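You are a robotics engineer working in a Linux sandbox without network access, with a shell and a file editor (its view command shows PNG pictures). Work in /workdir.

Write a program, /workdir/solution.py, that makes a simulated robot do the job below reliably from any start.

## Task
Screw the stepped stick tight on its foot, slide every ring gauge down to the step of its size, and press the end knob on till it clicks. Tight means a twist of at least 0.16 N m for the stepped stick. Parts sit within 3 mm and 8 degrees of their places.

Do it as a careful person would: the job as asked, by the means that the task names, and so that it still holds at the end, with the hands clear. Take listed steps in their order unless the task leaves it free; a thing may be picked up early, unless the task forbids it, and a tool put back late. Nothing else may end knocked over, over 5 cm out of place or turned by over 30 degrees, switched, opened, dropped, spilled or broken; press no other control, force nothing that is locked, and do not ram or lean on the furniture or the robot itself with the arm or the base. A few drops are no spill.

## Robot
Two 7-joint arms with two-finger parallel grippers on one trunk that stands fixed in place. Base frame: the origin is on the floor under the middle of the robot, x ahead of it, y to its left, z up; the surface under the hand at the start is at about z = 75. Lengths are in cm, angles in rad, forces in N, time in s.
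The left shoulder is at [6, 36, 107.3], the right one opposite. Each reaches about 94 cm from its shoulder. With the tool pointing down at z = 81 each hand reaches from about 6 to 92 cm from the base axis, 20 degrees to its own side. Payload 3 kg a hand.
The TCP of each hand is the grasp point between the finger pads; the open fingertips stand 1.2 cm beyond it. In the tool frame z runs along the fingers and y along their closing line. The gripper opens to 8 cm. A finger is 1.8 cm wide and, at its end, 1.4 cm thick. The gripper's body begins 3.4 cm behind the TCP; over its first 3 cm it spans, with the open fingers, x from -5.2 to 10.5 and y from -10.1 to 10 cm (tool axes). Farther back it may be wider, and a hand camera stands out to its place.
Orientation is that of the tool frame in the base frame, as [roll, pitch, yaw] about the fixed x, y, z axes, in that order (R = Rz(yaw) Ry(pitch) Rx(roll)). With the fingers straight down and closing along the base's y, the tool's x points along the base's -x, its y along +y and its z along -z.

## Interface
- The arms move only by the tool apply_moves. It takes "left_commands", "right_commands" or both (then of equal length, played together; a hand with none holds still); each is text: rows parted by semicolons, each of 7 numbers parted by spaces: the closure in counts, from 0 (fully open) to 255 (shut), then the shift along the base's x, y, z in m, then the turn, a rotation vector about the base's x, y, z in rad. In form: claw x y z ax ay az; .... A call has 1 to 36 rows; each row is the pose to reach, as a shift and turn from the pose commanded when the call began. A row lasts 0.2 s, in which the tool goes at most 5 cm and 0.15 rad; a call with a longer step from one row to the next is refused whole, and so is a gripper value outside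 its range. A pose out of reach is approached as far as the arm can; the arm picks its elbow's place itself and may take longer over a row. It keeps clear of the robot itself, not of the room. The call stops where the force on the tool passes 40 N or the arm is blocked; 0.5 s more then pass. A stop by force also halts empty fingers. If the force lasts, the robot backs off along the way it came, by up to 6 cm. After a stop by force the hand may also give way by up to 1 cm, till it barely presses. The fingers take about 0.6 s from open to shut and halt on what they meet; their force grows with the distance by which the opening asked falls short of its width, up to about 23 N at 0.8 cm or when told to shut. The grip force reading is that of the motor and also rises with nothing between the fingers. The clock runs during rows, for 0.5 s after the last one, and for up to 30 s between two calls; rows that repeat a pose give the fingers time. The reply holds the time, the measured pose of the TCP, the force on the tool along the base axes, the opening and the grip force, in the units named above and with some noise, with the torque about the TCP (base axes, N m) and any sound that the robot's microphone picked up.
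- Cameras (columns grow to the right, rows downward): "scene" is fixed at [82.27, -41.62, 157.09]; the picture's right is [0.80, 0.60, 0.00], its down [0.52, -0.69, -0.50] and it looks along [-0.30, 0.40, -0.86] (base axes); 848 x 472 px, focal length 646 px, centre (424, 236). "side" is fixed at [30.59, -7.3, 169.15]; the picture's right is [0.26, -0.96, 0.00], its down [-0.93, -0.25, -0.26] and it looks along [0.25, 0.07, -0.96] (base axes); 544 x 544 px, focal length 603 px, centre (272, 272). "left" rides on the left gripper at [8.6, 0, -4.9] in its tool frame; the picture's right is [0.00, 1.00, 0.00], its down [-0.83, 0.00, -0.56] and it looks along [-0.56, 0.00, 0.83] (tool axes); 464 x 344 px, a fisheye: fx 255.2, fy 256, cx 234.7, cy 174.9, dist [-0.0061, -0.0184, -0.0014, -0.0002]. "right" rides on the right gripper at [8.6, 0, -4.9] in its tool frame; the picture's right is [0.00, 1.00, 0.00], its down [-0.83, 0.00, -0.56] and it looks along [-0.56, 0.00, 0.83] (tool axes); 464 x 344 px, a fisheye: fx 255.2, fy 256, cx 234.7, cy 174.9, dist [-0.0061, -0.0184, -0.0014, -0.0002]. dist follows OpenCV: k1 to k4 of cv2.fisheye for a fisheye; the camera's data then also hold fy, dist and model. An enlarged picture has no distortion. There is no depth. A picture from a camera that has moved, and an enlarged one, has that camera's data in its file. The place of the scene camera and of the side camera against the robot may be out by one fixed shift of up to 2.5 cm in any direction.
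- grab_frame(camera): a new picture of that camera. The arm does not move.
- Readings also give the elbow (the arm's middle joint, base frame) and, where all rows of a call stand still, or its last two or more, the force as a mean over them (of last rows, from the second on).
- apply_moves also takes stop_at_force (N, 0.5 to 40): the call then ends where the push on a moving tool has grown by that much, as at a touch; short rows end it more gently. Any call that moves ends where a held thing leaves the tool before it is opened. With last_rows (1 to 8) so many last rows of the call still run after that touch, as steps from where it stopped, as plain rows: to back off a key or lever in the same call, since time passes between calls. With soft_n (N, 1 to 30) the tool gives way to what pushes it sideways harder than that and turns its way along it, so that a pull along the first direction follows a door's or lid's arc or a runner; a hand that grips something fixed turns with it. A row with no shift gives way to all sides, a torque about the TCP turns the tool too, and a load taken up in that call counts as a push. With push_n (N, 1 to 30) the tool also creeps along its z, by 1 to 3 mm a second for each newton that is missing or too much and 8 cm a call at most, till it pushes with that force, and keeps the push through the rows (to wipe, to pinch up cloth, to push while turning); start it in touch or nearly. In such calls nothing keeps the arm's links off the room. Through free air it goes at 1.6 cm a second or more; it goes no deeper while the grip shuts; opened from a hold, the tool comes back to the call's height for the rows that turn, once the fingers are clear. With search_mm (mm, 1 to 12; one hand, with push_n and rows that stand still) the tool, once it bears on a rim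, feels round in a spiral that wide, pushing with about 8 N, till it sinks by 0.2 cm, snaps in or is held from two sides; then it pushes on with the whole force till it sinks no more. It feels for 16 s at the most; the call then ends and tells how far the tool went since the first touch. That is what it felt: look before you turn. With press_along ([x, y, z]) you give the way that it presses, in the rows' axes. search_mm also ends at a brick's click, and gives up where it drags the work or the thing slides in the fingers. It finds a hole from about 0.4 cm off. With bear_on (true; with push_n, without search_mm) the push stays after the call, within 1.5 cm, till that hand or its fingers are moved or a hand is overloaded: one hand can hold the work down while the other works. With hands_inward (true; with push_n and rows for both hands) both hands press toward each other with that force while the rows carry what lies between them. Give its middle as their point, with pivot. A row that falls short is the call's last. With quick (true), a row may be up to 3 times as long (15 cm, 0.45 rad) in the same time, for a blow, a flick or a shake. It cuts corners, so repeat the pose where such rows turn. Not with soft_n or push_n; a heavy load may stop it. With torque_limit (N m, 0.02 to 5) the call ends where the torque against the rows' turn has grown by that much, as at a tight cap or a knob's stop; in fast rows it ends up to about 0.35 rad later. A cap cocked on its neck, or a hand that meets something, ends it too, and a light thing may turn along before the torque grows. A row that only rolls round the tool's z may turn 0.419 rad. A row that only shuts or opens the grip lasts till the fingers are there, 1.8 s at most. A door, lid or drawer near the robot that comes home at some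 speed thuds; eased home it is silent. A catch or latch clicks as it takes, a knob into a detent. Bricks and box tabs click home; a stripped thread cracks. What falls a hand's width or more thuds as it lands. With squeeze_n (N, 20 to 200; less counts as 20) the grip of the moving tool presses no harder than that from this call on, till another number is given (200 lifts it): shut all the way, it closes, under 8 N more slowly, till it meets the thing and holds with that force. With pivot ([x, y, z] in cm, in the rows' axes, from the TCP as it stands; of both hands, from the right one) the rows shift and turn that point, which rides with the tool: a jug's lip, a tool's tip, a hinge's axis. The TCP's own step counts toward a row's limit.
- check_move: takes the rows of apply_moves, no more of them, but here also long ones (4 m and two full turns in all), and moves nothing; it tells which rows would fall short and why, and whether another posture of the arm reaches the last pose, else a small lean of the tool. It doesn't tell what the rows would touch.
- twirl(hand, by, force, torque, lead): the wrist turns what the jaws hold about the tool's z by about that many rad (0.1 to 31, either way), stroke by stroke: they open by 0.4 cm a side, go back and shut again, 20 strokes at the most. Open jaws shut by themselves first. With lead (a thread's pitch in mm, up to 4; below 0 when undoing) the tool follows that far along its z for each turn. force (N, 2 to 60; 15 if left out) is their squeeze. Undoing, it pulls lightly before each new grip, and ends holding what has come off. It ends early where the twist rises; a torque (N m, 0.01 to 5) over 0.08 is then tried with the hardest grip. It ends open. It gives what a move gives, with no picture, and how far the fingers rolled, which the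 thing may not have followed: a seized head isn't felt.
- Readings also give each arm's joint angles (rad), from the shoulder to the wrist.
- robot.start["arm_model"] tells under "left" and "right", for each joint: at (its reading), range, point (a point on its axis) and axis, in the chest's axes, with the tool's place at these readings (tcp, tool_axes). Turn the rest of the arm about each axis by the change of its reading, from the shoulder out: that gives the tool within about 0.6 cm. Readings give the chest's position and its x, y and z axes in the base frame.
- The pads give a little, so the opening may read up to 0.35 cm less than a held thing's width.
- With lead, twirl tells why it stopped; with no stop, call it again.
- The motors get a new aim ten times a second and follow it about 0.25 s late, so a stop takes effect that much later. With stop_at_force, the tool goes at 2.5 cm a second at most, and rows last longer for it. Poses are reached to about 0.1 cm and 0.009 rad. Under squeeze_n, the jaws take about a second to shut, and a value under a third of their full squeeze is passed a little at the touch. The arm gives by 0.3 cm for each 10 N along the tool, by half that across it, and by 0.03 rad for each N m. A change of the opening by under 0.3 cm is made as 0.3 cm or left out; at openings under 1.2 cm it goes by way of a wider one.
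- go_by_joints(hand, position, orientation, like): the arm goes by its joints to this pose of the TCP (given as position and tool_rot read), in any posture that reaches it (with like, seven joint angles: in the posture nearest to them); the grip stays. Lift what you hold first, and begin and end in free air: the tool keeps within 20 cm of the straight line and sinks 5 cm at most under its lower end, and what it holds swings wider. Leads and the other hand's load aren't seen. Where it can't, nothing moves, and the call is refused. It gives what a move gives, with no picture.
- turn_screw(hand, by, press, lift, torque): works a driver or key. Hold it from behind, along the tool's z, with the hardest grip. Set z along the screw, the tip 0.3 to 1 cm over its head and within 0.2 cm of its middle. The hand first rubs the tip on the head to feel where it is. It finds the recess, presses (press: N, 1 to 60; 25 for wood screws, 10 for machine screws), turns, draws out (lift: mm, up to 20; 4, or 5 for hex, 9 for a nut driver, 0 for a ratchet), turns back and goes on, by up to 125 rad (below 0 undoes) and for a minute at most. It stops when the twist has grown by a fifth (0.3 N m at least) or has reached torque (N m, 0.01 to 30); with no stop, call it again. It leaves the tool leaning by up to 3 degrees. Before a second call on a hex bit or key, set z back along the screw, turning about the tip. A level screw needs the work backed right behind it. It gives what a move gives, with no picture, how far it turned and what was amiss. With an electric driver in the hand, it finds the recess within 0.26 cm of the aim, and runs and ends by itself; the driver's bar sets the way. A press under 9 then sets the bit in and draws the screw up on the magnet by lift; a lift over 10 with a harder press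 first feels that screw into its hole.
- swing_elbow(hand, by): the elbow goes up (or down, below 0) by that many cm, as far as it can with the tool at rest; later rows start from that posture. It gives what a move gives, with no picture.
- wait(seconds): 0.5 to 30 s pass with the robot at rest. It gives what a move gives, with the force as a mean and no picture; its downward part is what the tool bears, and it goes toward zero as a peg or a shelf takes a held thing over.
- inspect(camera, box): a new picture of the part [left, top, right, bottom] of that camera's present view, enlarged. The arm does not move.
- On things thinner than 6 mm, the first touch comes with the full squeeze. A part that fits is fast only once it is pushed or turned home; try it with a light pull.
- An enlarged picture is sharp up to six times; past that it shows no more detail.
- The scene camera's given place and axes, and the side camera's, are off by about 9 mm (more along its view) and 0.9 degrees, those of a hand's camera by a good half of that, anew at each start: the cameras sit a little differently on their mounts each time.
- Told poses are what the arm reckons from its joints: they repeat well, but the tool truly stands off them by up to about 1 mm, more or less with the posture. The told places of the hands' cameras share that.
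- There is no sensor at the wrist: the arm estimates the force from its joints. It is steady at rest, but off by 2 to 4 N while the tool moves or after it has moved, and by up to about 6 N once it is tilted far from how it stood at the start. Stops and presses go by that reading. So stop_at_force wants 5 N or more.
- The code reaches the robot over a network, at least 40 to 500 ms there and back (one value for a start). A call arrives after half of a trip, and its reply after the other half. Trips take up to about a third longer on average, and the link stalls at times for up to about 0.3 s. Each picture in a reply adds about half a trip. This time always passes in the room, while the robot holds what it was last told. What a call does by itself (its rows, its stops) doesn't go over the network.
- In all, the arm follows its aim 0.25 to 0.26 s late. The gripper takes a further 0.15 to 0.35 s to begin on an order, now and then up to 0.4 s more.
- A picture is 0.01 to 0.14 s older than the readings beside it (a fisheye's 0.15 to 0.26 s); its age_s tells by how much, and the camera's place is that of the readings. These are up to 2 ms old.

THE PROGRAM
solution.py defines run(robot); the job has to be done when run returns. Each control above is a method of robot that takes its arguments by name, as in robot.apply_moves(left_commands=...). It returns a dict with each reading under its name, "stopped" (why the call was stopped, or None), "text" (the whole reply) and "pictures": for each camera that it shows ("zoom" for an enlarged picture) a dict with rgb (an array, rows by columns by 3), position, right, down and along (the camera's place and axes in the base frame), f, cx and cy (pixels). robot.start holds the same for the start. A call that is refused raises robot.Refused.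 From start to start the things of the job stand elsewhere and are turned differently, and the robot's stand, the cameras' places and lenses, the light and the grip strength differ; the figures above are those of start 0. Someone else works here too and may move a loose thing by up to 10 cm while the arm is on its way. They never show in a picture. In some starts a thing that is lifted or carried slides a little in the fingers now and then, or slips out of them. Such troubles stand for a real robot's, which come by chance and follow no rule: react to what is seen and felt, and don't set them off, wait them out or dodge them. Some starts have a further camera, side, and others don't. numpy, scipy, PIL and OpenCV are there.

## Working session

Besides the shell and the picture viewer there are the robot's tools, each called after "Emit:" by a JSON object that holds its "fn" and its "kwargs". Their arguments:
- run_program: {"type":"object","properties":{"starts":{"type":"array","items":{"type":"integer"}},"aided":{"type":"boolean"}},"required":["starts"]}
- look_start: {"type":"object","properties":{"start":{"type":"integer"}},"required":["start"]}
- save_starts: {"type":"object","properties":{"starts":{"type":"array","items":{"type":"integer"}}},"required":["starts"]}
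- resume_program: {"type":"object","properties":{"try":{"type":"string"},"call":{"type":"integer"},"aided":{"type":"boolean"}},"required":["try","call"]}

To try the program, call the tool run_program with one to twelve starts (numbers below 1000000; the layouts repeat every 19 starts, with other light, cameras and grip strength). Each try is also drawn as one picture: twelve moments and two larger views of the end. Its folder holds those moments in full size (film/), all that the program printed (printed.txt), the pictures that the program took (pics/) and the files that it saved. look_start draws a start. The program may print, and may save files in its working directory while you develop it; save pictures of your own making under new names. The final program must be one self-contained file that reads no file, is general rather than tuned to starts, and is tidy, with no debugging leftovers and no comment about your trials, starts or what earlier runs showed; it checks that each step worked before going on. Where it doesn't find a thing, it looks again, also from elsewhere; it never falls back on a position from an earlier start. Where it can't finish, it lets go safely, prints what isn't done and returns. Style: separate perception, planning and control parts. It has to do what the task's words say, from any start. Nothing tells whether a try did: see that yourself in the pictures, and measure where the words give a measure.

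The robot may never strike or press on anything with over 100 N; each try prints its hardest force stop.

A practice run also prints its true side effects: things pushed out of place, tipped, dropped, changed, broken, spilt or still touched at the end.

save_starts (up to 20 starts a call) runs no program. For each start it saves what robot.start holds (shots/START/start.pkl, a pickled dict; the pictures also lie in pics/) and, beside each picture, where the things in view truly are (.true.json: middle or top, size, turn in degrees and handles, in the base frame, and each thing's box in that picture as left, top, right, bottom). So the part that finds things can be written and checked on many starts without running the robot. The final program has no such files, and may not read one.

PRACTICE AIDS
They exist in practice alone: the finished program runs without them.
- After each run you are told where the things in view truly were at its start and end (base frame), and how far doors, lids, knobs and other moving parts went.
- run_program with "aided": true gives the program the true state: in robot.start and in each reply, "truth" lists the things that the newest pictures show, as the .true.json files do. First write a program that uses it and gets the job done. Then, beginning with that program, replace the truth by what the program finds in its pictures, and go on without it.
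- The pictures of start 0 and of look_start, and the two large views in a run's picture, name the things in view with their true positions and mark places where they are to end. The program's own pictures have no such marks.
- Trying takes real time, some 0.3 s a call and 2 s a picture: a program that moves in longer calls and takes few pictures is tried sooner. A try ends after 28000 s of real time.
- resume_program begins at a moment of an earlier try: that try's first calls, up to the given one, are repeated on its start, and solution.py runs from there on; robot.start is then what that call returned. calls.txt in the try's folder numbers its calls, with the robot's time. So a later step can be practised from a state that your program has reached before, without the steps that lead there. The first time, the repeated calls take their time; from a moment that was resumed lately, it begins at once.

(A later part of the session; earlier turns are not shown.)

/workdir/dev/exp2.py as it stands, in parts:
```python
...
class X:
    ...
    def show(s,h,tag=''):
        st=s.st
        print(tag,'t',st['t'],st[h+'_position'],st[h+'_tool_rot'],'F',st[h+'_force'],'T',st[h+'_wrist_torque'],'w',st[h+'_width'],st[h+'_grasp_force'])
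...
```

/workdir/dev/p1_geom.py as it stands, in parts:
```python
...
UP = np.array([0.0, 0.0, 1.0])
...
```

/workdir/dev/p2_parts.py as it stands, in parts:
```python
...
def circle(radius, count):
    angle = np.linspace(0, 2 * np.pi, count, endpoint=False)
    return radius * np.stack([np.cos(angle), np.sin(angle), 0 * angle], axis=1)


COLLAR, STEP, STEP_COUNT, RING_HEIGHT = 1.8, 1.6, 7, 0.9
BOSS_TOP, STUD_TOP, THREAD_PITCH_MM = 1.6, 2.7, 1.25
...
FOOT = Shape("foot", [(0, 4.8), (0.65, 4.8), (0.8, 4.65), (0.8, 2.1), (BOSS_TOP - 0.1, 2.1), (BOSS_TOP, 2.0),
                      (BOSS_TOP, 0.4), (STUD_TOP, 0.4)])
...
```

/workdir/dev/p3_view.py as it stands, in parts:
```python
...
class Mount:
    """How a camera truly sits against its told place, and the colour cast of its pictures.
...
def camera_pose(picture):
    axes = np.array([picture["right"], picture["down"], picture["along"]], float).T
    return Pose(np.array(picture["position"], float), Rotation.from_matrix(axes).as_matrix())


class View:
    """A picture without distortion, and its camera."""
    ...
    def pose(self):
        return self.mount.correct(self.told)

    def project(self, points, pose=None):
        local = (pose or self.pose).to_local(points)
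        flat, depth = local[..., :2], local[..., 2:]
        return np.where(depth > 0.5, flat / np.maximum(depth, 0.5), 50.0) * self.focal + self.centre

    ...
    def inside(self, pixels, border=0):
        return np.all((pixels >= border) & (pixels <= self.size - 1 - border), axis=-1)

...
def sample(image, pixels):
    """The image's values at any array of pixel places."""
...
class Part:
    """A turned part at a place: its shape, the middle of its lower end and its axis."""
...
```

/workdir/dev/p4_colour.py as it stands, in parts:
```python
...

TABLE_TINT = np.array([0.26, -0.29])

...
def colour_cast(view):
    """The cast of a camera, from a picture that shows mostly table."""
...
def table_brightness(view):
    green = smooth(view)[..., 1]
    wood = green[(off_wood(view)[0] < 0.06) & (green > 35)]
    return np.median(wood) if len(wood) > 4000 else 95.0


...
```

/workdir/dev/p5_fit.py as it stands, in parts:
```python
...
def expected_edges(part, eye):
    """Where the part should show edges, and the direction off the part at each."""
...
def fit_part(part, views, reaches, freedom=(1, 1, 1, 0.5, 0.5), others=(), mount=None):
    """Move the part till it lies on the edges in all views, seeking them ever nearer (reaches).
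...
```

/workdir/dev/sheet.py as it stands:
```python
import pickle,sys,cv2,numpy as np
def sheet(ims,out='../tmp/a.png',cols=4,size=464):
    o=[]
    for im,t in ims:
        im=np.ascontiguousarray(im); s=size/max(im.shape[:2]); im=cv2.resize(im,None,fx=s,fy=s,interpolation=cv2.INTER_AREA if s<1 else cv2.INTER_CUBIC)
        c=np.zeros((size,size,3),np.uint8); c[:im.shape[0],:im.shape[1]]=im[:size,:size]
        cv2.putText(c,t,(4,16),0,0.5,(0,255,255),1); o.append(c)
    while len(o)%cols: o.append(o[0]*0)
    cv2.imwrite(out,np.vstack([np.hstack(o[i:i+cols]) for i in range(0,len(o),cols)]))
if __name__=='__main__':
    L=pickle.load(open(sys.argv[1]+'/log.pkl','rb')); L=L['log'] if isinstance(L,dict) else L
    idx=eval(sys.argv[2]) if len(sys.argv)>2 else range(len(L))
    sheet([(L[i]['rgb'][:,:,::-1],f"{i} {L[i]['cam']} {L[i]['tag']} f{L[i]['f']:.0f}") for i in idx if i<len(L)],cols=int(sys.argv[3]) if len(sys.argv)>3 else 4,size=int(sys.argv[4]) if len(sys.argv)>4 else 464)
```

View /workdir/tmp/a.png

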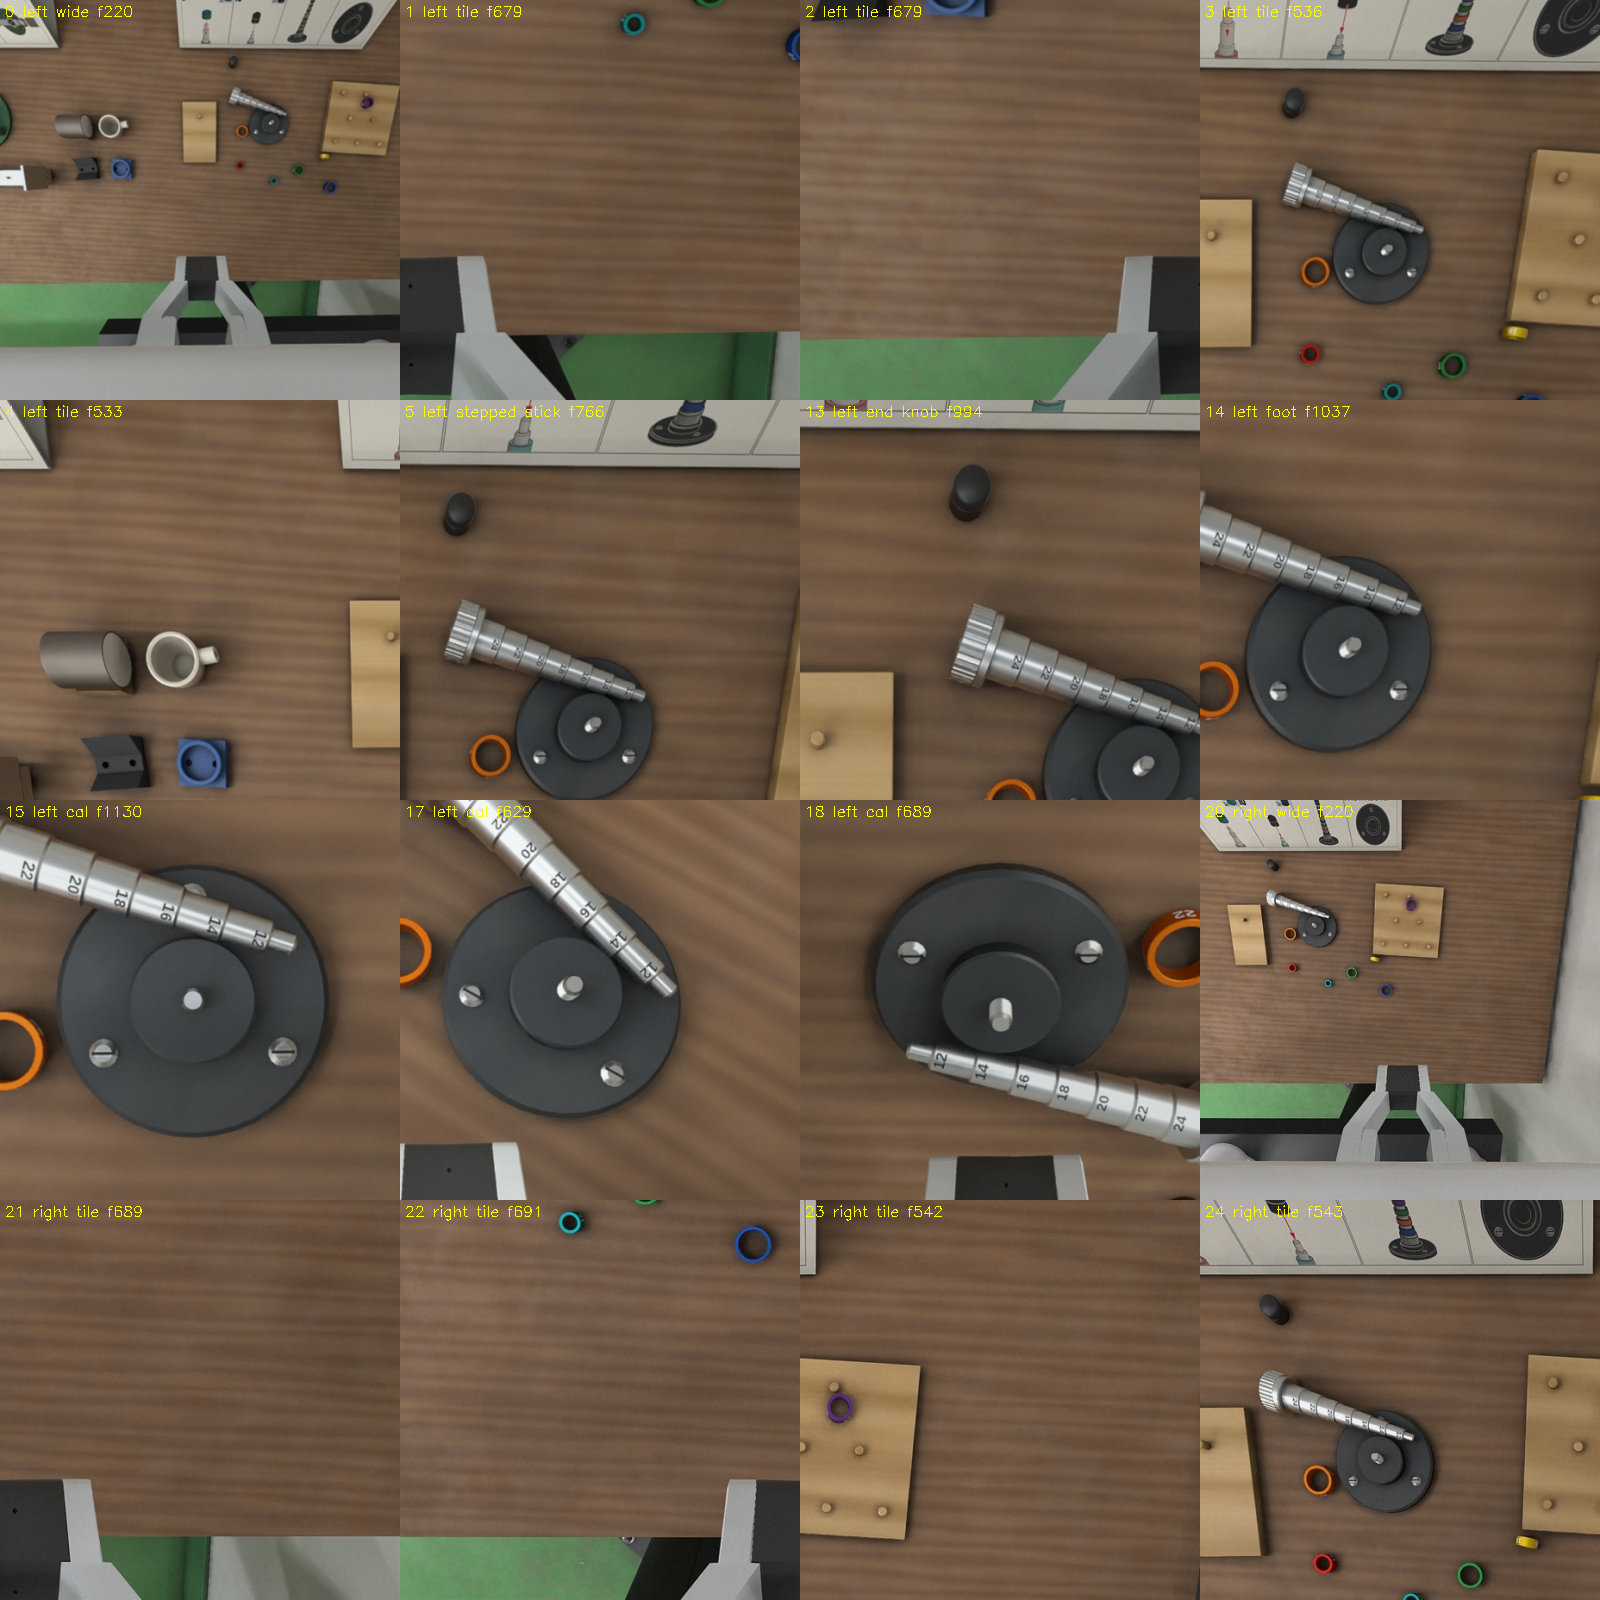

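Emit:
{"fn": "run_program", "kwargs": {"starts": [19,3,4,5,7,8,9,10,11,13,15,18], "aided": true}}

```text
start 19: the program ran to its end; ended at 85 s after 94 calls; force stops 0; side effects: none; picture: runs/022_start19/film.png
truly, at the start (base frame, cm): blue ring gauge middle [50.5, -13.8, 75.4], turned -95.0 degrees; orange ring gauge middle [49.8, 3.5, 75.4], turned -21.0 degrees; green ring gauge middle [73.9, -21.5, 75.4], turned -85.0 degrees; purple ring gauge middle [59.6, 3.8, 75.4], turned -52.0 degrees; yellow ring gauge middle [74.7, -12.7, 75.4], turned 111.0 degrees; red ring gauge middle [67.7, 1.1, 76.0], turned -16.0 degrees; teal ring gauge middle [57.2, -5.3, 75.4], turned 13.0 degrees; stepped stick middle [67.3, 21.9, 76.6], turned 115.0 degrees; end knob middle [72.0, 8.5, 75.9], turned 79.0 degrees; stick board middle [60.7, 15.8, 76.0], turned -90.0 degrees; crucible carriage middle [55.0, 33.0, 75.9], turned -93.0 degrees; gauge board middle [63.5, -20.5, 75.8], turned -90.0 degrees; crucible middle [64.6, 33.3, 76.8], turned -80.0 degrees; flask cradle middle [55.0, 41.5, 76.3], turned -86.0 degrees; plaster flask middle [64.5, 42.0, 78.3], turned -90.0 degrees; flask chock middle [64.5, 42.0, 76.2], turned -90.0 degrees
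truly, at the end (base frame, cm): blue ring gauge middle [50.5, -13.8, 75.4], turned -95.0 degrees; orange ring gauge middle [49.8, 3.5, 75.4], turned -21.0 degrees; green ring gauge middle [73.9, -21.5, 75.4], turned -85.0 degrees; purple ring gauge middle [59.6, 3.8, 75.4], turned -52.0 degrees; yellow ring gauge middle [74.7, -12.7, 75.4], turned 111.0 degrees; red ring gauge middle [67.7, 1.1, 76.0], turned -16.0 degrees; teal ring gauge middle [57.2, -5.3, 75.4], turned 13.0 degrees; stepped stick middle [67.3, 21.9, 76.6], turned 115.0 degrees; end knob middle [72.0, 8.5, 75.9], turned 79.0 degrees; gauge board middle [63.5, -20.5, 75.8], turned -90.0 degrees; gauge leaflet middle [87.9, -4.7, 88.3], turned -89.0 degrees; stick board middle [60.7, 15.8, 76.0], turned -90.0 degrees; crucible carriage middle [55.0, 33.0, 75.9], turned -93.0 degrees; flask cradle middle [55.0, 41.5, 76.3], turned -86.0 degrees
left done [ -3.99  48.99 135.5 ]
right done [ 16.61 -28.1  137.21]

start 3: the program ran to its end; ended at 97 s after 94 calls; force stops 0; side effects: none; picture: runs/022_start3/film.png
truly, at the start (base frame, cm): blue ring gauge middle [65.6, 1.0, 76.0], turned -89.0 degrees; orange ring gauge middle [50.6, 6.8, 75.4], turned 139.0 degrees; green ring gauge middle [74.0, -10.3, 75.4], turned 50.0 degrees; purple ring gauge middle [70.8, -23.0, 75.4], turned -9.0 degrees; yellow ring gauge middle [45.8, -22.4, 75.4], turned -166.0 degrees; red ring gauge middle [62.3, -14.6, 76.4], turned -27.0 degrees; teal ring gauge middle [44.6, -4.5, 75.4], turned -148.0 degrees; stepped stick middle [69.2, 14.0, 76.7], turned -29.0 degrees; end knob middle [72.9, 2.6, 75.9], turned 128.0 degrees; stick board middle [60.3, 18.3, 76.0], turned -94.0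 degrees; gauge board middle [63.5, -10.5, 75.8], turned -90.0 degrees; crucible carriage middle [55.0, 43.0, 75.9], turned -93.0 degrees; crucible middle [64.6, 43.3, 76.8], turned -80.0 degrees; gauge leaflet middle [88.1, 9.6, 88.3], turned -91.0 degrees
truly, at the end (base frame, cm): blue ring gauge middle [65.6, 1.0, 76.0], turned -89.0 degrees; orange ring gauge middle [50.6, 6.8, 75.4], turned 139.0 degrees; green ring gauge middle [74.0, -10.3, 75.4], turned 50.0 degrees; purple ring gauge middle [70.8, -23.0, 75.4], turned -9.0 degrees; yellow ring gauge middle [45.8, -22.4, 75.4], turned -166.0 degrees; red ring gauge middle [62.3, -14.6, 76.4], turned -27.0 degrees; teal ring gauge middle [44.6, -4.5, 75.4], turned -148.0 degrees; stepped stick middle [69.2, 14.0, 76.7], turned -29.0 degrees; end knob middle [72.9, 2.6, 75.9], turned 128.0 degrees; gauge board middle [63.5, -10.5, 75.8], turned -90.0 degrees; stick board middle [60.3, 18.3, 76.0], turned -94.0 degrees; gauge leaflet middle [88.1, 9.6, 88.3], turned -91.0 degrees; crucible carriage middle [55.0, 43.0, 75.9], turned -93.0 degrees
left done [ -4.99  45.59 136.49]
right done [ 17.51 -22.6  134.79]

start 4: the program ran to its end; ended at 76 s after 94 calls; force stops 0; side effects: none; picture: runs/022_start4/film.png
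truly, at the start (base frame, cm): blue ring gauge middle [76.5, -25.4, 75.4], turned -108.0 degrees; orange ring gauge middle [72.9, 3.2, 75.4], turned -57.0 degrees; green ring gauge middle [56.3, -3.9, 75.4], turned -48.0 degrees; purple ring gauge middle [42.5, -16.4, 75.4], turned 128.0 degrees; yellow ring gauge middle [75.8, 12.6, 75.4], turned -158.0 degrees; red ring gauge middle [74.7, -6.8, 75.4], turned -106.0 degrees; teal ring gauge middle [76.5, -1.4, 75.4], turned 79.0 degrees; stepped stick middle [53.0, 5.0, 76.2], turned 111.0 degrees; end knob middle [59.0, 21.8, 75.9], turned -175.0 degrees; crucible carriage middle [55.0, 33.0, 75.9], turned -93.0 degrees; stick board middle [64.3, 14.2, 76.0], turned -87.0 degrees; crucible middle [64.6, 33.3, 76.8], turned -80.0 degrees; gauge board middle [63.5, -20.5, 75.8], turned -90.0 degrees; flask cradle middle [55.0, 41.5, 76.3], turned -86.0 degrees; plaster flask middle [64.5, 42.0, 78.3], turned -90.0 degrees; flask chock middle [64.5, 42.0, 76.2], turned -90.0 degrees
truly, at the end (base frame, cm): blue ring gauge middle [76.5, -25.4, 75.4], turned -108.0 degrees; orange ring gauge middle [72.9, 3.2, 75.4], turned -57.0 degrees; green ring gauge middle [56.3, -3.9, 75.4], turned -48.0 degrees; purple ring gauge middle [42.5, -16.4, 75.4], turned 128.0 degrees; yellow ring gauge middle [75.8, 12.6, 75.4], turned -158.0 degrees; red ring gauge middle [74.7, -6.8, 75.4], turned -106.0 degrees; teal ring gauge middle [76.5, -1.4, 75.4], turned 79.0 degrees; stepped stick middle [53.0, 5.0, 76.2], turned 111.0 degrees; end knob middle [59.0, 21.8, 75.9], turned -175.0 degrees; gauge board middle [63.5, -20.5, 75.8], turned -90.0 degrees; stick board middle [64.3, 14.2, 76.0], turned -87.0 degrees; gauge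 leaflet middle [91.2, -4.5, 88.3], turned -90.0 degrees; flask cradle middle [55.0, 41.5, 76.3], turned -86.0 degrees; crucible carriage middle [55.0, 33.0, 75.9], turned -93.0 degrees
left done [ -4.1   49.5  135.29]
right done [ 16.59 -28.21 137.21]

start 5: the program ran to its end; ended at 76 s after 90 calls; force stops 0; side effects: none; picture: runs/022_start5/film.png
truly, at the start (base frame, cm): blue ring gauge middle [57.1, 2.7, 75.4], turned -17.0 degrees; orange ring gauge middle [72.5, -40.6, 75.4], turned 87.0 degrees; green ring gauge middle [63.7, 0.9, 75.4], turned -71.0 degrees; purple ring gauge middle [52.2, -16.5, 76.0], turned 53.0 degrees; yellow ring gauge middle [75.1, -4.2, 75.4], turned -142.0 degrees; red ring gauge middle [75.2, -14.4, 75.4], turned -32.0 degrees; teal ring gauge middle [56.9, -9.3, 75.4], turned -115.0 degrees; stepped stick middle [53.5, 17.0, 76.7], turned -44.0 degrees; end knob middle [69.2, -1.7, 75.9], turned -115.0 degrees; gauge board middle [60.4, -24.8, 75.8], turned -89.0 degrees; crucible middle [64.6, 28.3, 76.8], turned -80.0 degrees; stick board middle [61.3, 10.8, 76.0], turned -84.0 degrees; plaster flask middle [64.5, 37.0, 78.3], turned -90.0 degrees; crucible carriage middle [55.0, 28.0, 75.9], turned -93.0 degrees; flask chock middle [64.5, 37.0, 76.2], turned -90.0 degrees; flask cradle middle [55.0, 36.5, 76.3], turned -86.0 degrees
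truly, at the end (base frame, cm): blue ring gauge middle [57.1, 2.7, 75.4], turned -17.0 degrees; orange ring gauge middle [72.5, -40.6, 75.4], turned 87.0 degrees; green ring gauge middle [63.7, 0.9, 75.4], turned -71.0 degrees; purple ring gauge middle [52.2, -16.5, 76.0], turned 53.0 degrees; yellow ring gauge middle [75.1, -4.2, 75.4], turned -142.0 degrees; red ring gauge middle [75.2, -14.4, 75.4], turned -32.0 degrees; teal ring gauge middle [56.9, -9.3, 75.4], turned -115.0 degrees; stepped stick middle [53.5, 17.0, 76.7], turned -44.0 degrees; end knob middle [69.2, -1.7, 75.9], turned -115.0 degrees; gauge board middle [60.4, -24.8, 75.8], turned -89.0 degrees; gauge leaflet middle [90.0, -6.4, 88.3], turned -88.0 degrees; stick board middle [61.3, 10.8, 76.0], turned -84.0 degrees; flask cradle middle [55.0, 36.5, 76.3], turned -86.0 degrees
NO PATH left [70.95778323 -8.61420877 86.26469728]
left done [ -5.6   42.3  137.21]
right done [ 15.99 -30.5  137.88]

start 7: the program ran to its end; ended at 78 s after 94 calls; force stops 0; side effects: none; picture: runs/022_start7/film.png
truly, at the start (base frame, cm): blue ring gauge middle [71.7, 12.6, 75.4], turned 51.0 degrees; orange ring gauge middle [48.4, 0.7, 75.4], turned 58.0 degrees; green ring gauge middle [52.2, 13.1, 75.4], turned 25.0 degrees; purple ring gauge middle [73.2, -6.9, 76.1], turned -59.0 degrees; yellow ring gauge middle [57.4, 14.8, 75.4], turned -48.0 degrees; red ring gauge middle [56.5, 1.6, 75.4], turned 24.0 degrees; teal ring gauge middle [57.1, -16.0, 76.4], turned 95.0 degrees; stepped stick middle [68.2, 28.4, 76.7], turned 151.0 degrees; end knob middle [75.1, 0.1, 75.9], turned 75.0 degrees; crucible middle [64.6, 43.3, 76.8], turned -80.0 degrees; crucible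 carriage middle [55.0, 43.0, 75.9], turned -93.0 degrees; stick board middle [64.1, 23.5, 76.0], turned -96.0 degrees; plaster flask middle [64.5, 52.0, 78.3], turned -90.0 degrees; flask cradle middle [55.0, 51.5, 76.3], turned -86.0 degrees; flask chock middle [64.5, 52.0, 76.2], turned -90.0 degrees; gauge board middle [64.4, -10.9, 75.8], turned -92.0 degrees
truly, at the end (base frame, cm): blue ring gauge middle [71.7, 12.6, 75.4], turned 51.0 degrees; orange ring gauge middle [48.4, 0.7, 75.4], turned 58.0 degrees; green ring gauge middle [52.2, 13.1, 75.4], turned 25.0 degrees; purple ring gauge middle [73.2, -6.9, 76.1], turned -59.0 degrees; yellow ring gauge middle [57.4, 14.8, 75.4], turned -48.0 degrees; red ring gauge middle [56.5, 1.6, 75.4], turned 24.0 degrees; teal ring gauge middle [57.1, -16.0, 76.4], turned 95.0 degrees; stepped stick middle [68.2, 28.4, 76.7], turned 151.0 degrees; end knob middle [75.1, 0.1, 75.9], turned 75.0 degrees; gauge board middle [64.4, -10.9, 75.8], turned -92.0 degrees; stick board middle [64.1, 23.5, 76.0], turned -96.0 degrees; gauge leaflet middle [89.8, 19.8, 88.3], turned -93.0 degrees; crucible carriage middle [55.0, 43.0, 75.9], turned -93.0 degrees
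left done [ -5.21  44.7  136.72]
right done [ 16.51 -20.81 134.19]

start 8: the program ran to its end; ended at 86 s after 94 calls; force stops 0; side effects: none; picture: runs/022_start8/film.png
truly, at the start (base frame, cm): blue ring gauge middle [73.1, -27.4, 75.4], turned 6.0 degrees; orange ring gauge middle [76.0, 0.3, 75.4], turned -138.0 degrees; green ring gauge middle [54.0, -3.2, 75.4], turned -10.0 degrees; purple ring gauge middle [48.9, -27.2, 75.4], turned 62.0 degrees; yellow ring gauge middle [51.5, -9.4, 75.4], turned -133.0 degrees; red ring gauge middle [61.5, -31.3, 75.4], turned -23.0 degrees; teal ring gauge middle [73.4, 14.9, 75.4], turned -24.0 degrees; stepped stick middle [60.3, 16.0, 76.2], turned 49.0 degrees; end knob middle [49.9, 8.9, 76.9], turned 40.0 degrees; stick board middle [54.9, 9.5, 76.0], turned -119.0 degrees; crucible carriage middle [55.0, 38.0, 75.9], turned -93.0 degrees; crucible middle [64.6, 38.3, 76.8], turned -80.0 degrees; gauge board middle [63.5, -15.5, 75.8], turned -90.0 degrees; flask cradle middle [55.0, 46.5, 76.3], turned -86.0 degrees; plaster flask middle [64.5, 47.0, 78.3], turned -90.0 degrees; flask chock middle [64.5, 47.0, 76.2], turned -90.0 degrees
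truly, at the end (base frame, cm): blue ring gauge middle [73.1, -27.4, 75.4], turned 6.0 degrees; orange ring gauge middle [76.0, 0.3, 75.4], turned -138.0 degrees; green ring gauge middle [54.0, -3.2, 75.4], turned -10.0 degrees; purple ring gauge middle [48.9, -27.2, 75.4], turned 62.0 degrees; yellow ring gauge middle [51.5, -9.4, 75.4], turned -133.0 degrees; red ring gauge middle [61.5, -31.3, 75.4], turned -23.0 degrees; teal ring gauge middle [73.4, 14.9, 75.4], turned -24.0 degrees; stepped stick middle [60.3, 16.0, 76.2], turned 49.0 degrees; end knob middle [49.9, 8.9, 76.9], turned 40.0 degrees; gauge board middle [63.5, -15.5, 75.8], turned -90.0 degrees; stick board middle [54.9, 9.5, 76.0], turned -119.0 degrees; gauge leaflet middle [89.8, 8.5, 88.3], turned -88.0 degrees; crucible carriage middle [55.0, 38.0, 75.9], turned -93.0 degrees
left done [ -4.59  47.4  136.01]
right done [ 17.3  -25.8  136.19]

start 9: the program ran to its end; ended at 108 s after 94 calls; force stops 0; side effects: none; picture: runs/022_start9/film.png
truly, at the start (base frame, cm): blue ring gauge middle [57.8, 10.9, 75.4], turned 10.0 degrees; orange ring gauge middle [46.7, 14.9, 75.4], turned 23.0 degrees; green ring gauge middle [62.6, -13.3, 76.4], turned 179.0 degrees; purple ring gauge middle [47.0, -12.6, 75.4], turned -149.0 degrees; yellow ring gauge middle [75.1, 9.9, 75.4], turned 127.0 degrees; red ring gauge middle [69.7, 6.1, 76.4], turned 162.0 degrees; teal ring gauge middle [73.7, -13.2, 76.4], turned 113.0 degrees; stepped stick middle [68.1, 30.3, 76.7], turned 102.0 degrees; end knob middle [46.0, 2.0, 75.9], turned 0.0 degrees; gauge board middle [68.8, -10.5, 75.8], turned -98.0 degrees; stick board middle [68.6, 24.4, 76.0], turned -70.0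 degrees; crucible carriage middle [55.0, 43.0, 75.9], turned -93.0 degrees; crucible middle [64.6, 43.3, 76.8], turned -80.0 degrees; flask cradle middle [55.0, 51.5, 76.3], turned -86.0 degrees
truly, at the end (base frame, cm): blue ring gauge middle [57.8, 10.9, 75.4], turned 10.0 degrees; orange ring gauge middle [46.7, 14.9, 75.4], turned 23.0 degrees; green ring gauge middle [62.6, -13.3, 76.4], turned 179.0 degrees; purple ring gauge middle [47.0, -12.6, 75.4], turned -149.0 degrees; yellow ring gauge middle [75.1, 9.9, 75.4], turned 127.0 degrees; red ring gauge middle [69.7, 6.1, 76.4], turned 162.0 degrees; teal ring gauge middle [73.7, -13.2, 76.4], turned 113.0 degrees; stepped stick middle [68.1, 30.3, 76.7], turned 102.0 degrees; end knob middle [46.0, 2.0, 75.9], turned 0.0 degrees; gauge board middle [68.8, -10.5, 75.8], turned -98.0 degrees; gauge leaflet middle [89.6, 1.8, 88.3], turned -88.0 degrees; stick board middle [68.6, 24.4, 76.0], turned -70.0 degrees; crucible carriage middle [55.0, 43.0, 75.9], turned -93.0 degrees
left done [ -4.61  47.51 135.91]
right done [ 16.7  -21.4  134.51]

start 10: the program ran to its end; ended at 79 s after 94 calls; force stops 0; side effects: none; picture: runs/022_start10/film.png
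truly, at the start (base frame, cm): blue ring gauge middle [68.4, -27.0, 75.4], turned 154.0 degrees; orange ring gauge middle [55.4, -18.2, 75.4], turned 14.0 degrees; green ring gauge middle [65.5, 7.8, 76.0], turned 116.0 degrees; purple ring gauge middle [74.6, 2.1, 75.4], turned 135.0 degrees; yellow ring gauge middle [55.8, 11.4, 75.4], turned 127.0 degrees; red ring gauge middle [78.5, -14.5, 75.4], turned -41.0 degrees; teal ring gauge middle [55.9, 7.1, 75.4], turned 30.0 degrees; stepped stick middle [68.3, 20.3, 76.2], turned -167.0 degrees; end knob middle [81.2, -5.7, 75.9], turned -38.0 degrees; stick board middle [60.0, 25.6, 76.0], turned -68.0 degrees; crucible carriage middle [60.0, 43.0, 75.9], turned -93.0 degrees; gauge board middle [68.5, -10.5, 75.8], turned -90.0 degrees; crucible middle [69.6, 43.3, 76.8], turned -80.0 degrees; flask cradle middle [60.0, 51.5, 76.3], turned -86.0 degrees; plaster flask middle [69.5, 52.0, 78.3], turned -90.0 degrees; flask chock middle [69.5, 52.0, 76.2], turned -90.0 degrees
truly, at the end (base frame, cm): blue ring gauge middle [68.4, -27.0, 75.4], turned 154.0 degrees; orange ring gauge middle [55.4, -18.2, 75.4], turned 14.0 degrees; green ring gauge middle [65.5, 7.8, 76.0], turned 116.0 degrees; purple ring gauge middle [74.6, 2.1, 75.4], turned 135.0 degrees; yellow ring gauge middle [55.8, 11.4, 75.4], turned 127.0 degrees; red ring gauge middle [78.5, -14.5, 75.4], turned -41.0 degrees; teal ring gauge middle [55.9, 7.1, 75.4], turned 30.0 degrees; stepped stick middle [68.3, 20.3, 76.2], turned -167.0 degrees; end knob middle [81.2, -5.7, 75.9], turned -38.0 degrees; gauge board middle [68.5, -10.5, 75.8], turned -90.0 degrees; gauge leaflet middle [95.3, 4.6, 88.3], turned -92.0 degrees; stick board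 middle [60.0, 25.6, 76.0], turned -68.0 degrees
left done [ -4.72  47.31 135.99]
right done [ 19.2  -18.61 131.62]

start 11: the program ran to its end; ended at 121 s after 94 calls; force stops 0; side effects: none; picture: runs/022_start11/film.png
truly, at the start (base frame, cm): blue ring gauge middle [56.6, 11.9, 75.4], turned 97.0 degrees; orange ring gauge middle [70.7, -0.9, 75.4], turned -119.0 degrees; green ring gauge middle [50.8, -11.6, 75.4], turned -39.0 degrees; purple ring gauge middle [49.5, 7.6, 75.4], turned -100.0 degrees; yellow ring gauge middle [57.1, 5.5, 75.4], turned -103.0 degrees; red ring gauge middle [72.4, -6.1, 75.9], turned -158.0 degrees; teal ring gauge middle [57.3, -25.2, 75.4], turned 38.0 degrees; stepped stick middle [43.9, 25.7, 76.7], turned 170.0 degrees; end knob middle [63.9, 25.2, 75.9], turned -95.0 degrees; stick board middle [55.4, 24.0, 76.0], turned -91.0 degrees; crucible middle [64.6, 43.3, 76.8], turned -80.0 degrees; crucible carriage middle [55.0, 43.0, 75.9], turned -93.0 degrees; plaster flask middle [64.5, 52.0, 78.3], turned -90.0 degrees; flask cradle middle [55.0, 51.5, 76.3], turned -86.0 degrees; flask chock middle [64.5, 52.0, 76.2], turned -90.0 degrees; gauge leaflet middle [88.7, 8.9, 88.3], turned -95.0 degrees
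truly, at the end (base frame, cm): blue ring gauge middle [56.6, 11.9, 75.4], turned 97.0 degrees; orange ring gauge middle [70.7, -0.9, 75.4], turned -119.0 degrees; green ring gauge middle [50.8, -11.6, 75.4], turned -39.0 degrees; purple ring gauge middle [49.5, 7.6, 75.4], turned -100.0 degrees; yellow ring gauge middle [57.1, 5.5, 75.4], turned -103.0 degrees; red ring gauge middle [72.4, -6.1, 75.9], turned -158.0 degrees; teal ring gauge middle [57.3, -25.2, 75.4], turned 38.0 degrees; stepped stick middle [43.9, 25.7, 76.7], turned 170.0 degrees; end knob middle [63.9, 25.2, 75.9], turned -95.0 degrees; gauge board middle [63.5, -10.5, 75.8], turned -90.0 degrees; stick board middle [55.4, 24.0, 76.0], turned -91.0 degrees; gauge leaflet middle [88.7, 8.9, 88.3], turned -95.0 degrees; crucible carriage middle [55.0, 43.0, 75.9], turned -93.0 degrees
left done [ -5.6   42.89 137.01]
right done [ 17.91 -23.39 135.01]

start 13: the program ran to its end; ended at 75 s after 94 calls; force stops 0; side effects: none; picture: runs/022_start13/film.png
truly, at the start (base frame, cm): blue ring gauge middle [77.0, -5.6, 75.4], turned 173.0 degrees; orange ring gauge middle [70.0, -12.8, 76.4], turned 10.0 degrees; green ring gauge middle [42.9, -0.8, 75.4], turned 46.0 degrees; purple ring gauge middle [74.3, 5.7, 75.4], turned 39.0 degrees; yellow ring gauge middle [58.7, -21.4, 75.4], turned 93.0 degrees; red ring gauge middle [46.7, 9.5, 75.4], turned 70.0 degrees; teal ring gauge middle [47.7, -8.9, 75.4], turned 127.0 degrees; stepped stick middle [76.3, 14.3, 76.2], turned -134.0 degrees; end knob middle [61.8, 18.7, 76.9], turned -155.0 degrees; stick board middle [61.1, 21.6, 76.0], turned -102.0 degrees; crucible middle [64.6, 43.3, 76.8], turned -80.0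 degrees; crucible carriage middle [55.0, 43.0, 75.9], turned -93.0 degrees; plaster flask middle [64.5, 52.0, 78.3], turned -90.0 degrees; flask chock middle [64.5, 52.0, 76.2], turned -90.0 degrees; flask cradle middle [55.0, 51.5, 76.3], turned -86.0 degrees; gauge board middle [65.1, -7.8, 75.8], turned -91.0 degrees
truly, at the end (base frame, cm): blue ring gauge middle [77.0, -5.6, 75.4], turned 173.0 degrees; orange ring gauge middle [70.0, -12.8, 76.4], turned 10.0 degrees; green ring gauge middle [42.9, -0.8, 75.4], turned 46.0 degrees; purple ring gauge middle [74.3, 5.7, 75.4], turned 39.0 degrees; yellow ring gauge middle [58.7, -21.4, 75.4], turned 93.0 degrees; red ring gauge middle [46.7, 9.5, 75.4], turned 70.0 degrees; teal ring gauge middle [47.7, -8.9, 75.4], turned 127.0 degrees; stepped stick middle [76.3, 14.3, 76.2], turned -134.0 degrees; end knob middle [61.8, 18.7, 76.9], turned -155.0 degrees; gauge board middle [65.1, -7.8, 75.8], turned -91.0 degrees; stick board middle [61.1, 21.6, 76.0], turned -102.0 degrees; gauge leaflet middle [91.9, 4.3, 88.3], turned -91.0 degrees; crucible carriage middle [55.0, 43.0, 75.9], turned -93.0 degrees
left done [ -5.5  43.3 137. ]
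right done [ 17.61 -23.01 134.9 ]

start 15: the program ran to its end; ended at 91 s after 90 calls; force stops 0; side effects: none; picture: runs/022_start15/film.png
truly, at the start (base frame, cm): blue ring gauge middle [59.7, -1.8, 75.4], turned 92.0 degrees; orange ring gauge middle [64.7, -33.4, 76.3], turned -157.0 degrees; green ring gauge middle [57.3, -43.1, 75.4], turned 114.0 degrees; purple ring gauge middle [44.7, -22.7, 75.4], turned 125.0 degrees; yellow ring gauge middle [61.2, -16.2, 76.0], turned -110.0 degrees; red ring gauge middle [46.2, -3.8, 75.4], turned -151.0 degrees; teal ring gauge middle [75.8, -19.0, 75.4], turned 10.0 degrees; stepped stick middle [78.2, -3.9, 76.2], turned 147.0 degrees; end knob middle [72.4, -22.8, 75.9], turned 105.0 degrees; stick board middle [63.5, 8.5, 76.0], turned -90.0 degrees; crucible middle [64.6, 28.3, 76.8], turned -80.0 degrees; crucible carriage middle [55.0, 28.0, 75.9], turned -93.0 degrees; gauge board middle [59.7, -24.9, 75.8], turned -92.0 degrees; plaster flask middle [64.5, 37.0, 78.3], turned -90.0 degrees; flask chock middle [64.5, 37.0, 76.2], turned -90.0 degrees; flask cradle middle [55.0, 36.5, 76.3], turned -86.0 degrees
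truly, at the end (base frame, cm): blue ring gauge middle [59.7, -1.8, 75.4], turned 92.0 degrees; orange ring gauge middle [64.7, -33.4, 76.3], turned -157.0 degrees; green ring gauge middle [57.3, -43.1, 75.4], turned 114.0 degrees; purple ring gauge middle [44.7, -22.7, 75.4], turned 125.0 degrees; yellow ring gauge middle [61.2, -16.2, 76.0], turned -110.0 degrees; red ring gauge middle [46.2, -3.8, 75.4], turned -151.0 degrees; teal ring gauge middle [75.8, -19.0, 75.4], turned 10.0 degrees; stepped stick middle [78.2, -3.9, 76.2], turned 147.0 degrees; end knob middle [72.4, -22.8, 75.9], turned 105.0 degrees; gauge board middle [59.7, -24.9, 75.8], turned -92.0 degrees; stick board middle [63.5, 8.5, 76.0], turned -90.0 degrees; gauge leaflet middle [91.1, -4.9, 88.3], turned -88.0 degrees; flask cradle middle [55.0, 36.5, 76.3], turned -86.0 degrees
NO PATH left [71.02414454 -8.69329377 86.27304666]
left done [ -5.68  42.31 137.19]
right done [ 15.99 -30.82 137.91]

start 18: the program ran to its end; ended at 73 s after 90 calls; force stops 0; side effects: none; picture: runs/022_start18/film.png
truly, at the start (base frame, cm): blue ring gauge middle [52.9, -27.2, 75.4], turned 31.0 degrees; orange ring gauge middle [79.5, 1.6, 75.4], turned 4.0 degrees; green ring gauge middle [65.3, -16.9, 76.4], turned 29.0 degrees; purple ring gauge middle [59.1, -5.3, 75.4], turned -164.0 degrees; yellow ring gauge middle [75.4, -31.8, 76.4], turned -156.0 degrees; red ring gauge middle [64.6, -0.4, 75.4], turned 105.0 degrees; teal ring gauge middle [72.8, -40.8, 75.4], turned -94.0 degrees; stepped stick middle [74.0, -7.7, 77.2], turned -38.0 degrees; end knob middle [67.6, -5.6, 76.9], turned 27.0 degrees; gauge board middle [71.4, -24.1, 75.8], turned -98.0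 degrees; stick board middle [68.5, 8.5, 76.0], turned -90.0 degrees
truly, at the end (base frame, cm): blue ring gauge middle [52.9, -27.2, 75.4], turned 31.0 degrees; orange ring gauge middle [79.5, 1.6, 75.4], turned 4.0 degrees; green ring gauge middle [65.3, -16.9, 76.4], turned 29.0 degrees; purple ring gauge middle [59.1, -5.3, 75.4], turned -164.0 degrees; yellow ring gauge middle [75.4, -31.8, 76.4], turned -156.0 degrees; red ring gauge middle [64.6, -0.4, 75.4], turned 105.0 degrees; teal ring gauge middle [72.8, -40.8, 75.4], turned -94.0 degrees; stepped stick middle [74.0, -7.7, 77.2], turned -38.0 degrees; end knob middle [67.6, -5.6, 76.9], turned 27.0 degrees; gauge board middle [71.4, -24.1, 75.8], turned -98.0 degrees; stick board middle [68.5, 8.5, 76.0], turned -90.0 degrees; gauge leaflet middle [95.3, -22.3, 88.3], turned -91.0 degrees
NO PATH left [76.0180016  -8.64671422 86.27503856]
left done [ -0.71  56.59 131.72]
right done [ 18.7  -26.09 135.69]
```

```bash
cd /workdir/dev; ls ../runs | tail -13
```

```text
021_start6
022_start10
022_start11
022_start13
022_start15
022_start18
022_start19
022_start3
022_start4
022_start5
022_start7
022_start8
022_start9
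```

```bash
cd /workdir/dev && cat > p6_find.py <<'E'

# ======================================================================================================
# Perception: finding things on the table
# ======================================================================================================

class Grid:
    """Cells over the table: rows run along x, columns along y."""

    CORNER, EXTENT = np.array([24.0, -78.0]), np.array([82.0, 156.0])

    def __init__(self, scale):
        self.scale = scale
        self.shape = tuple((self.EXTENT * scale).astype(int))

    def pixel_of(self, points):
        return ((np.asarray(points)[..., :2] - self.CORNER) * self.scale)[..., ::-1]

    def point_at(self, pixels, height=0.0):
        flat = np.asarray(pixels, float)[..., ::-1] / self.scale + self.CORNER
        return np.concatenate([flat, np.full(flat.shape[:-1] + (1,), TABLE + height)], axis=-1)

    def points(self, height=0.0):
        return self.point_at(np.moveaxis(np.indices(self.shape)[::-1], 0, -1), height)

    def disc(self, radius):
        size = 2 * round(radius * self.scale) + 1
        return cv2.getStructuringElement(cv2.MORPH_ELLIPSE, (size, size))


class Overview:
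    """The pictures from one station, laid out on the table's plane. The later ones cover the earlier."""

    grid = Grid(8)

    def __init__(self, views):
        self.mount, self.eye, self.maps = views[0].mount, views[0].pose.p, {}
        self.rgb = np.zeros(self.grid.shape + (3,), np.float32)
        points = self.grid.points()
        for view in views:
            pixels = view.project(points)
            seen = view.inside(pixels, 2)
            self.rgb[seen] = sample(view.rgb, pixels[seen]) * (USUAL_BRIGHTNESS / table_brightness(view))

    def pixel_of(self, points):
        """Where points above the table show."""
        rays = points - self.eye
        return self.grid.pixel_of(self.eye + rays * (TABLE - self.eye[2]) / rays[..., 2:])

    def point_at(self, pixel, height):
        """The point at a height above the table that shows at a pixel."""
        below = self.grid.point_at(pixel)
        return below + (self.eye - below) * height / (self.eye[2] - TABLE)
E
sed -i 's/^COLLAR, STEP, STEP_COUNT/TABLE = 75.0\nCOLLAR, STEP, STEP_COUNT/' p2_parts.py
sed -i 's/^TABLE_TINT = np.array(\[0.26, -0.29\])/TABLE_TINT = np.array([0.26, -0.29])\nUSUAL_BRIGHTNESS = 95.0/; s/else 95.0$/else USUAL_BRIGHTNESS/' p4_colour.py
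cat > ds.py <<'E'
import pickle,glob,sys,time
exec(''.join(open('/workdir/dev/'+f).read() for f in sorted(glob.glob('p[0-7]_*.py',root_dir='/workdir/dev'))))
from sheet import sheet
RUNS={int(d.split('start')[1]):d for d in glob.glob('/workdir/runs/02[12]_start*')}
def mk(p,m): return View(p['rgb'],camera_pose(p),p['f'],(p['cx'],p['cy']),m)
def load(s):
    D=pickle.load(open(RUNS[s]+'/log.pkl','rb')); M={h:Mount() for h in('left','right')}
    V={h:{} for h in M}
    for p in D['log']: V[p['cam']].setdefault(p['tag'],[]).append(mk(p,M[p['cam']]))
    for h in M: M[h].cast=colour_cast(V[h]['wide'][0])
    T=D['truth']; F=np.array(T['crucible']['centre'])+[0.9,-36.8,0]; F[2]=75
    return D,M,V,T,F
def draw(view,part,im=None,col=(0,255,0)):
    im=np.ascontiguousarray(np.clip(view.rgb[:,:,::-1],0,255).astype(np.uint8)) if im is None else im
    pts,_=expected_edges(part,view.pose.p)
    for u in view.project(pts):
        if abs(u).max()<3000: cv2.circle(im,(int(round(u[0]*16)),int(round(u[1]*16))),8,col,-1,cv2.LINE_AA,4)
    return im
E
cat > t_cal.py <<'E'
from ds import *
np.set_printoptions(precision=3,suppress=True,linewidth=200)
for s in sorted(RUNS):
    D,M,V,T,F=load(s); out=[]
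    for h in M:
        t=time.time()
        vs=V[h]['foot']+V[h]['cal']
        f,sh=fit_part(Part(FOOT,F+[0.5,-0.4,0],UP),vs,(1.2,1.0,0.6,0.3,0.15,0.08,0.08),(1,1,0,0,0),mount=M[h])
        e=M[h].error.copy()
        g,sh2=fit_part(f,vs,(0.15,0.08,0.08),(1,1,0.5,0,0),mount=M[h])
        print(s,h[0],(f.origin-F)[:2],'%.2f'%sh,e,'| z free',g.origin-F,'%.2f'%sh2,(M[h].error-e)[:3],M[h].cast,'%.1fs'%(time.time()-t))
E
python3 t_cal.py
```

```text
1 l [-0.059 -0.075] 0.89 [-0.239  0.048  0.508 -0.003 -0.003 -0.009] | z free [-0.06  -0.075  0.004] 0.89 [-0.001 -0.    -0.003] [-0.06   0.033] 0.2s
1 r [-0.04   0.029] 0.84 [-0.338  0.392 -1.031 -0.01  -0.003  0.003] | z free [ 0.006  0.024 -0.149] 0.87 [ 0.002 -0.045  0.152] [-0.004 -0.005] 0.2s
2 l [0.14  0.001] 0.82 [ 0.135 -0.283 -0.638  0.01  -0.006  0.008] | z free [ 0.145  0.001 -0.014] 0.82 [ 0.001 -0.     0.013] [ 0.033 -0.026] 0.2s
2 r [-0.065 -0.03 ] 0.88 [ 0.271 -0.112  0.537  0.01   0.001 -0.004] | z free [-0.055 -0.03  -0.034] 0.88 [-0.003 -0.007  0.031] [ 0.01  -0.048] 0.2s
3 l [ 0.042 -0.05 ] 0.89 [-0.201 -0.145  0.582 -0.01  -0.005  0.003] | z free [ 0.061 -0.051 -0.063] 0.89 [0.024 0.008 0.057] [-0.011  0.019] 0.2s
3 r [-0.123  0.014] 0.84 [-0.109 -0.086 -0.394  0.004  0.007 -0.005] | z free [-0.095  0.012 -0.081] 0.87 [ 0.004 -0.025  0.084] [-0.007 -0.002] 0.2s
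4 l [0.099 0.012] 0.94 [-0.07   0.208  0.982  0.006 -0.008  0.004] | z free [0.084 0.011 0.047] 0.96 [-0.002  0.003 -0.049] [ 0.074 -0.063] 0.2s
4 r [-0.018  0.065] 0.95 [ 0.806 -0.241 -0.062 -0.016 -0.009  0.01 ] | z free [-0.01   0.065 -0.022] 0.94 [-0.006 -0.003  0.02 ] [ 0.001 -0.02 ] 0.2s
5 l [0.134 0.09 ] 0.96 [ 0.052 -0.227  0.439  0.001  0.005 -0.01 ] | z free [ 0.163  0.093 -0.095] 0.98 [ 0.002 -0.009  0.096] [ 0.038 -0.012] 0.2s
5 r [-0.019  0.026] 0.93 [ 0.02  -0.106  0.925  0.002 -0.004 -0.005] | z free [-0.012  0.025 -0.019] 0.93 [-0.002 -0.005  0.018] [-0.007  0.014] 0.2s
6 l [0.026 0.057] 0.97 [0.117 0.223 0.217 0.003 0.004 0.012] | z free [ 0.038  0.057 -0.043] 0.97 [0.013 0.001 0.041] [-0.038  0.029] 0.2s
6 r [-0.054  0.046] 0.96 [-0.1    0.217  0.401  0.002 -0.007 -0.001] | z free [-0.025  0.046 -0.087] 0.96 [-0.006 -0.011  0.079] [-0.012  0.026] 0.2s
7 l [-0.036  0.034] 0.97 [ 0.278  0.134 -0.666  0.003  0.004  0.005] | z free [-0.014  0.035 -0.076] 0.96 [0.019 0.002 0.075] [0.017 0.027] 0.2s
7 r [-0.141  0.062] 0.96 [ 0.275  0.189  0.011 -0.009  0.002  0.001] | z free [-0.115  0.059 -0.086] 0.95 [-0.003 -0.019  0.085] [0.004 0.032] 0.2s
8 l [-0.126 -0.118] 0.96 [ 0.097  0.159 -0.079  0.006  0.002  0.003] | z free [-0.135 -0.119  0.029] 0.96 [-0.005  0.    -0.029] [-0.004  0.008] 0.2s
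8 r [-0.     0.001] 0.93 [ 0.262 -0.254 -0.094 -0.001 -0.002  0.009] | z free [ 0.034 -0.    -0.119] 0.97 [-0.006 -0.041  0.108] [ 0.012 -0.016] 0.2s
9 l [ 0.01  -0.076] 0.92 [-0.217 -0.05   0.426 -0.008 -0.003 -0.004] | z free [ 0.001 -0.077  0.029] 0.91 [-0.006  0.001 -0.027] [0.004 0.029] 0.2s
9 r [0.067 0.017] 0.90 [ 0.035 -0.314 -0.224  0.002 -0.004 -0.005] | z free [ 0.08   0.016 -0.036] 0.90 [ 0.002 -0.008  0.038] [ 0.086 -0.036] 0.2s
10 l [-0.063 -0.035] 0.85 [ 0.04  -0.491 -1.032 -0.005  0.002 -0.001] | z free [-0.057 -0.035 -0.02 ] 0.85 [ 0.006 -0.     0.019] [-0.064  0.026] 0.2s
10 r [0.044 0.066] 0.83 [-0.398  0.263 -0.883 -0.005  0.003  0.013] | z free [ 0.048  0.066 -0.012] 0.83 [-0.001 -0.002  0.01 ] [-0.012  0.047] 0.2s
11 l [ 0.017 -0.049] 0.98 [ 0.592 -0.547 -0.802 -0.001  0.004  0.004] | z free [ 0.047 -0.049 -0.097] 0.98 [0.033 0.013 0.097] [-0.038  0.062] 0.2s
11 r [0.054 0.025] 0.96 [-0.173  0.548 -0.232  0.     0.006  0.006] | z free [ 0.072  0.023 -0.062] 0.96 [-0.003 -0.018  0.057] [0.017 0.009] 0.2s
13 l [0.078 0.095] 0.89 [-0.271 -0.234  0.115 -0.003 -0.005  0.003] | z free [ 0.106  0.096 -0.101] 0.89 [ 0.021 -0.002  0.097] [-0.087  0.04 ] 0.2s
13 r [-0.059 -0.018] 0.89 [-0.441  0.298  0.275 -0.    -0.001 -0.006] | z free [-0.031 -0.021 -0.078] 0.90 [-0.005  0.003  0.085] [-0.01  -0.004] 0.2s
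14 l [0.06  0.072] 0.89 [-0.162  0.543 -1.875  0.017  0.008  0.005] | z free [0.051 0.071 0.03 ] 0.89 [-0.004  0.002 -0.028] [-0.036  0.047] 0.2s
14 r [-0.121  0.024] 0.86 [-0.068 -0.129 -1.223  0.004 -0.009  0.002] | z free [-0.112  0.024 -0.032] 0.87 [-0.003 -0.008  0.024] [-0.025  0.052] 0.2s
15 l [-0.048 -0.036] 0.93 [ 0.088  0.492 -0.317 -0.002 -0.011 -0.006] | z free [-0.051 -0.036  0.01 ] 0.93 [ 0.     0.003 -0.01 ] [-0.07   0.096] 0.2s
15 r [ 0.069 -0.023] 0.98 [-0.04   0.305 -1.303 -0.001 -0.006 -0.001] | z free [ 0.088 -0.025 -0.067] 0.97 [-0.017 -0.023  0.051] [-0.05   0.087] 0.2s
18 l [ 0.02 -0.1 ] 0.82 [ 0.188 -0.279  0.622 -0.002 -0.009  0.003] | z free [ 0.024 -0.099 -0.014] 0.82 [ 0.001 -0.001  0.013] [-0.016  0.023] 0.2s
18 r [-0.04   0.074] 0.74 [ 0.223  0.065 -0.634  0.002  0.009  0.001] | z free [-0.013  0.08  -0.095] 0.77 [ 0.009 -0.023  0.09 ] [-0.019  0.008] 0.2s
19 l [0.006 0.052] 0.91 [ 0.017 -0.281 -0.384 -0.003 -0.003 -0.002] | z free [0.005 0.052 0.003] 0.91 [-0.     0.    -0.003] [0.032 0.002] 0.2s
19 r [-0.067 -0.085] 0.90 [-0.035  0.045  0.513 -0.008 -0.006  0.002] | z free [-0.033 -0.086 -0.115] 0.91 [-0.008 -0.03   0.111] [-0.022  0.018] 0.2s
```

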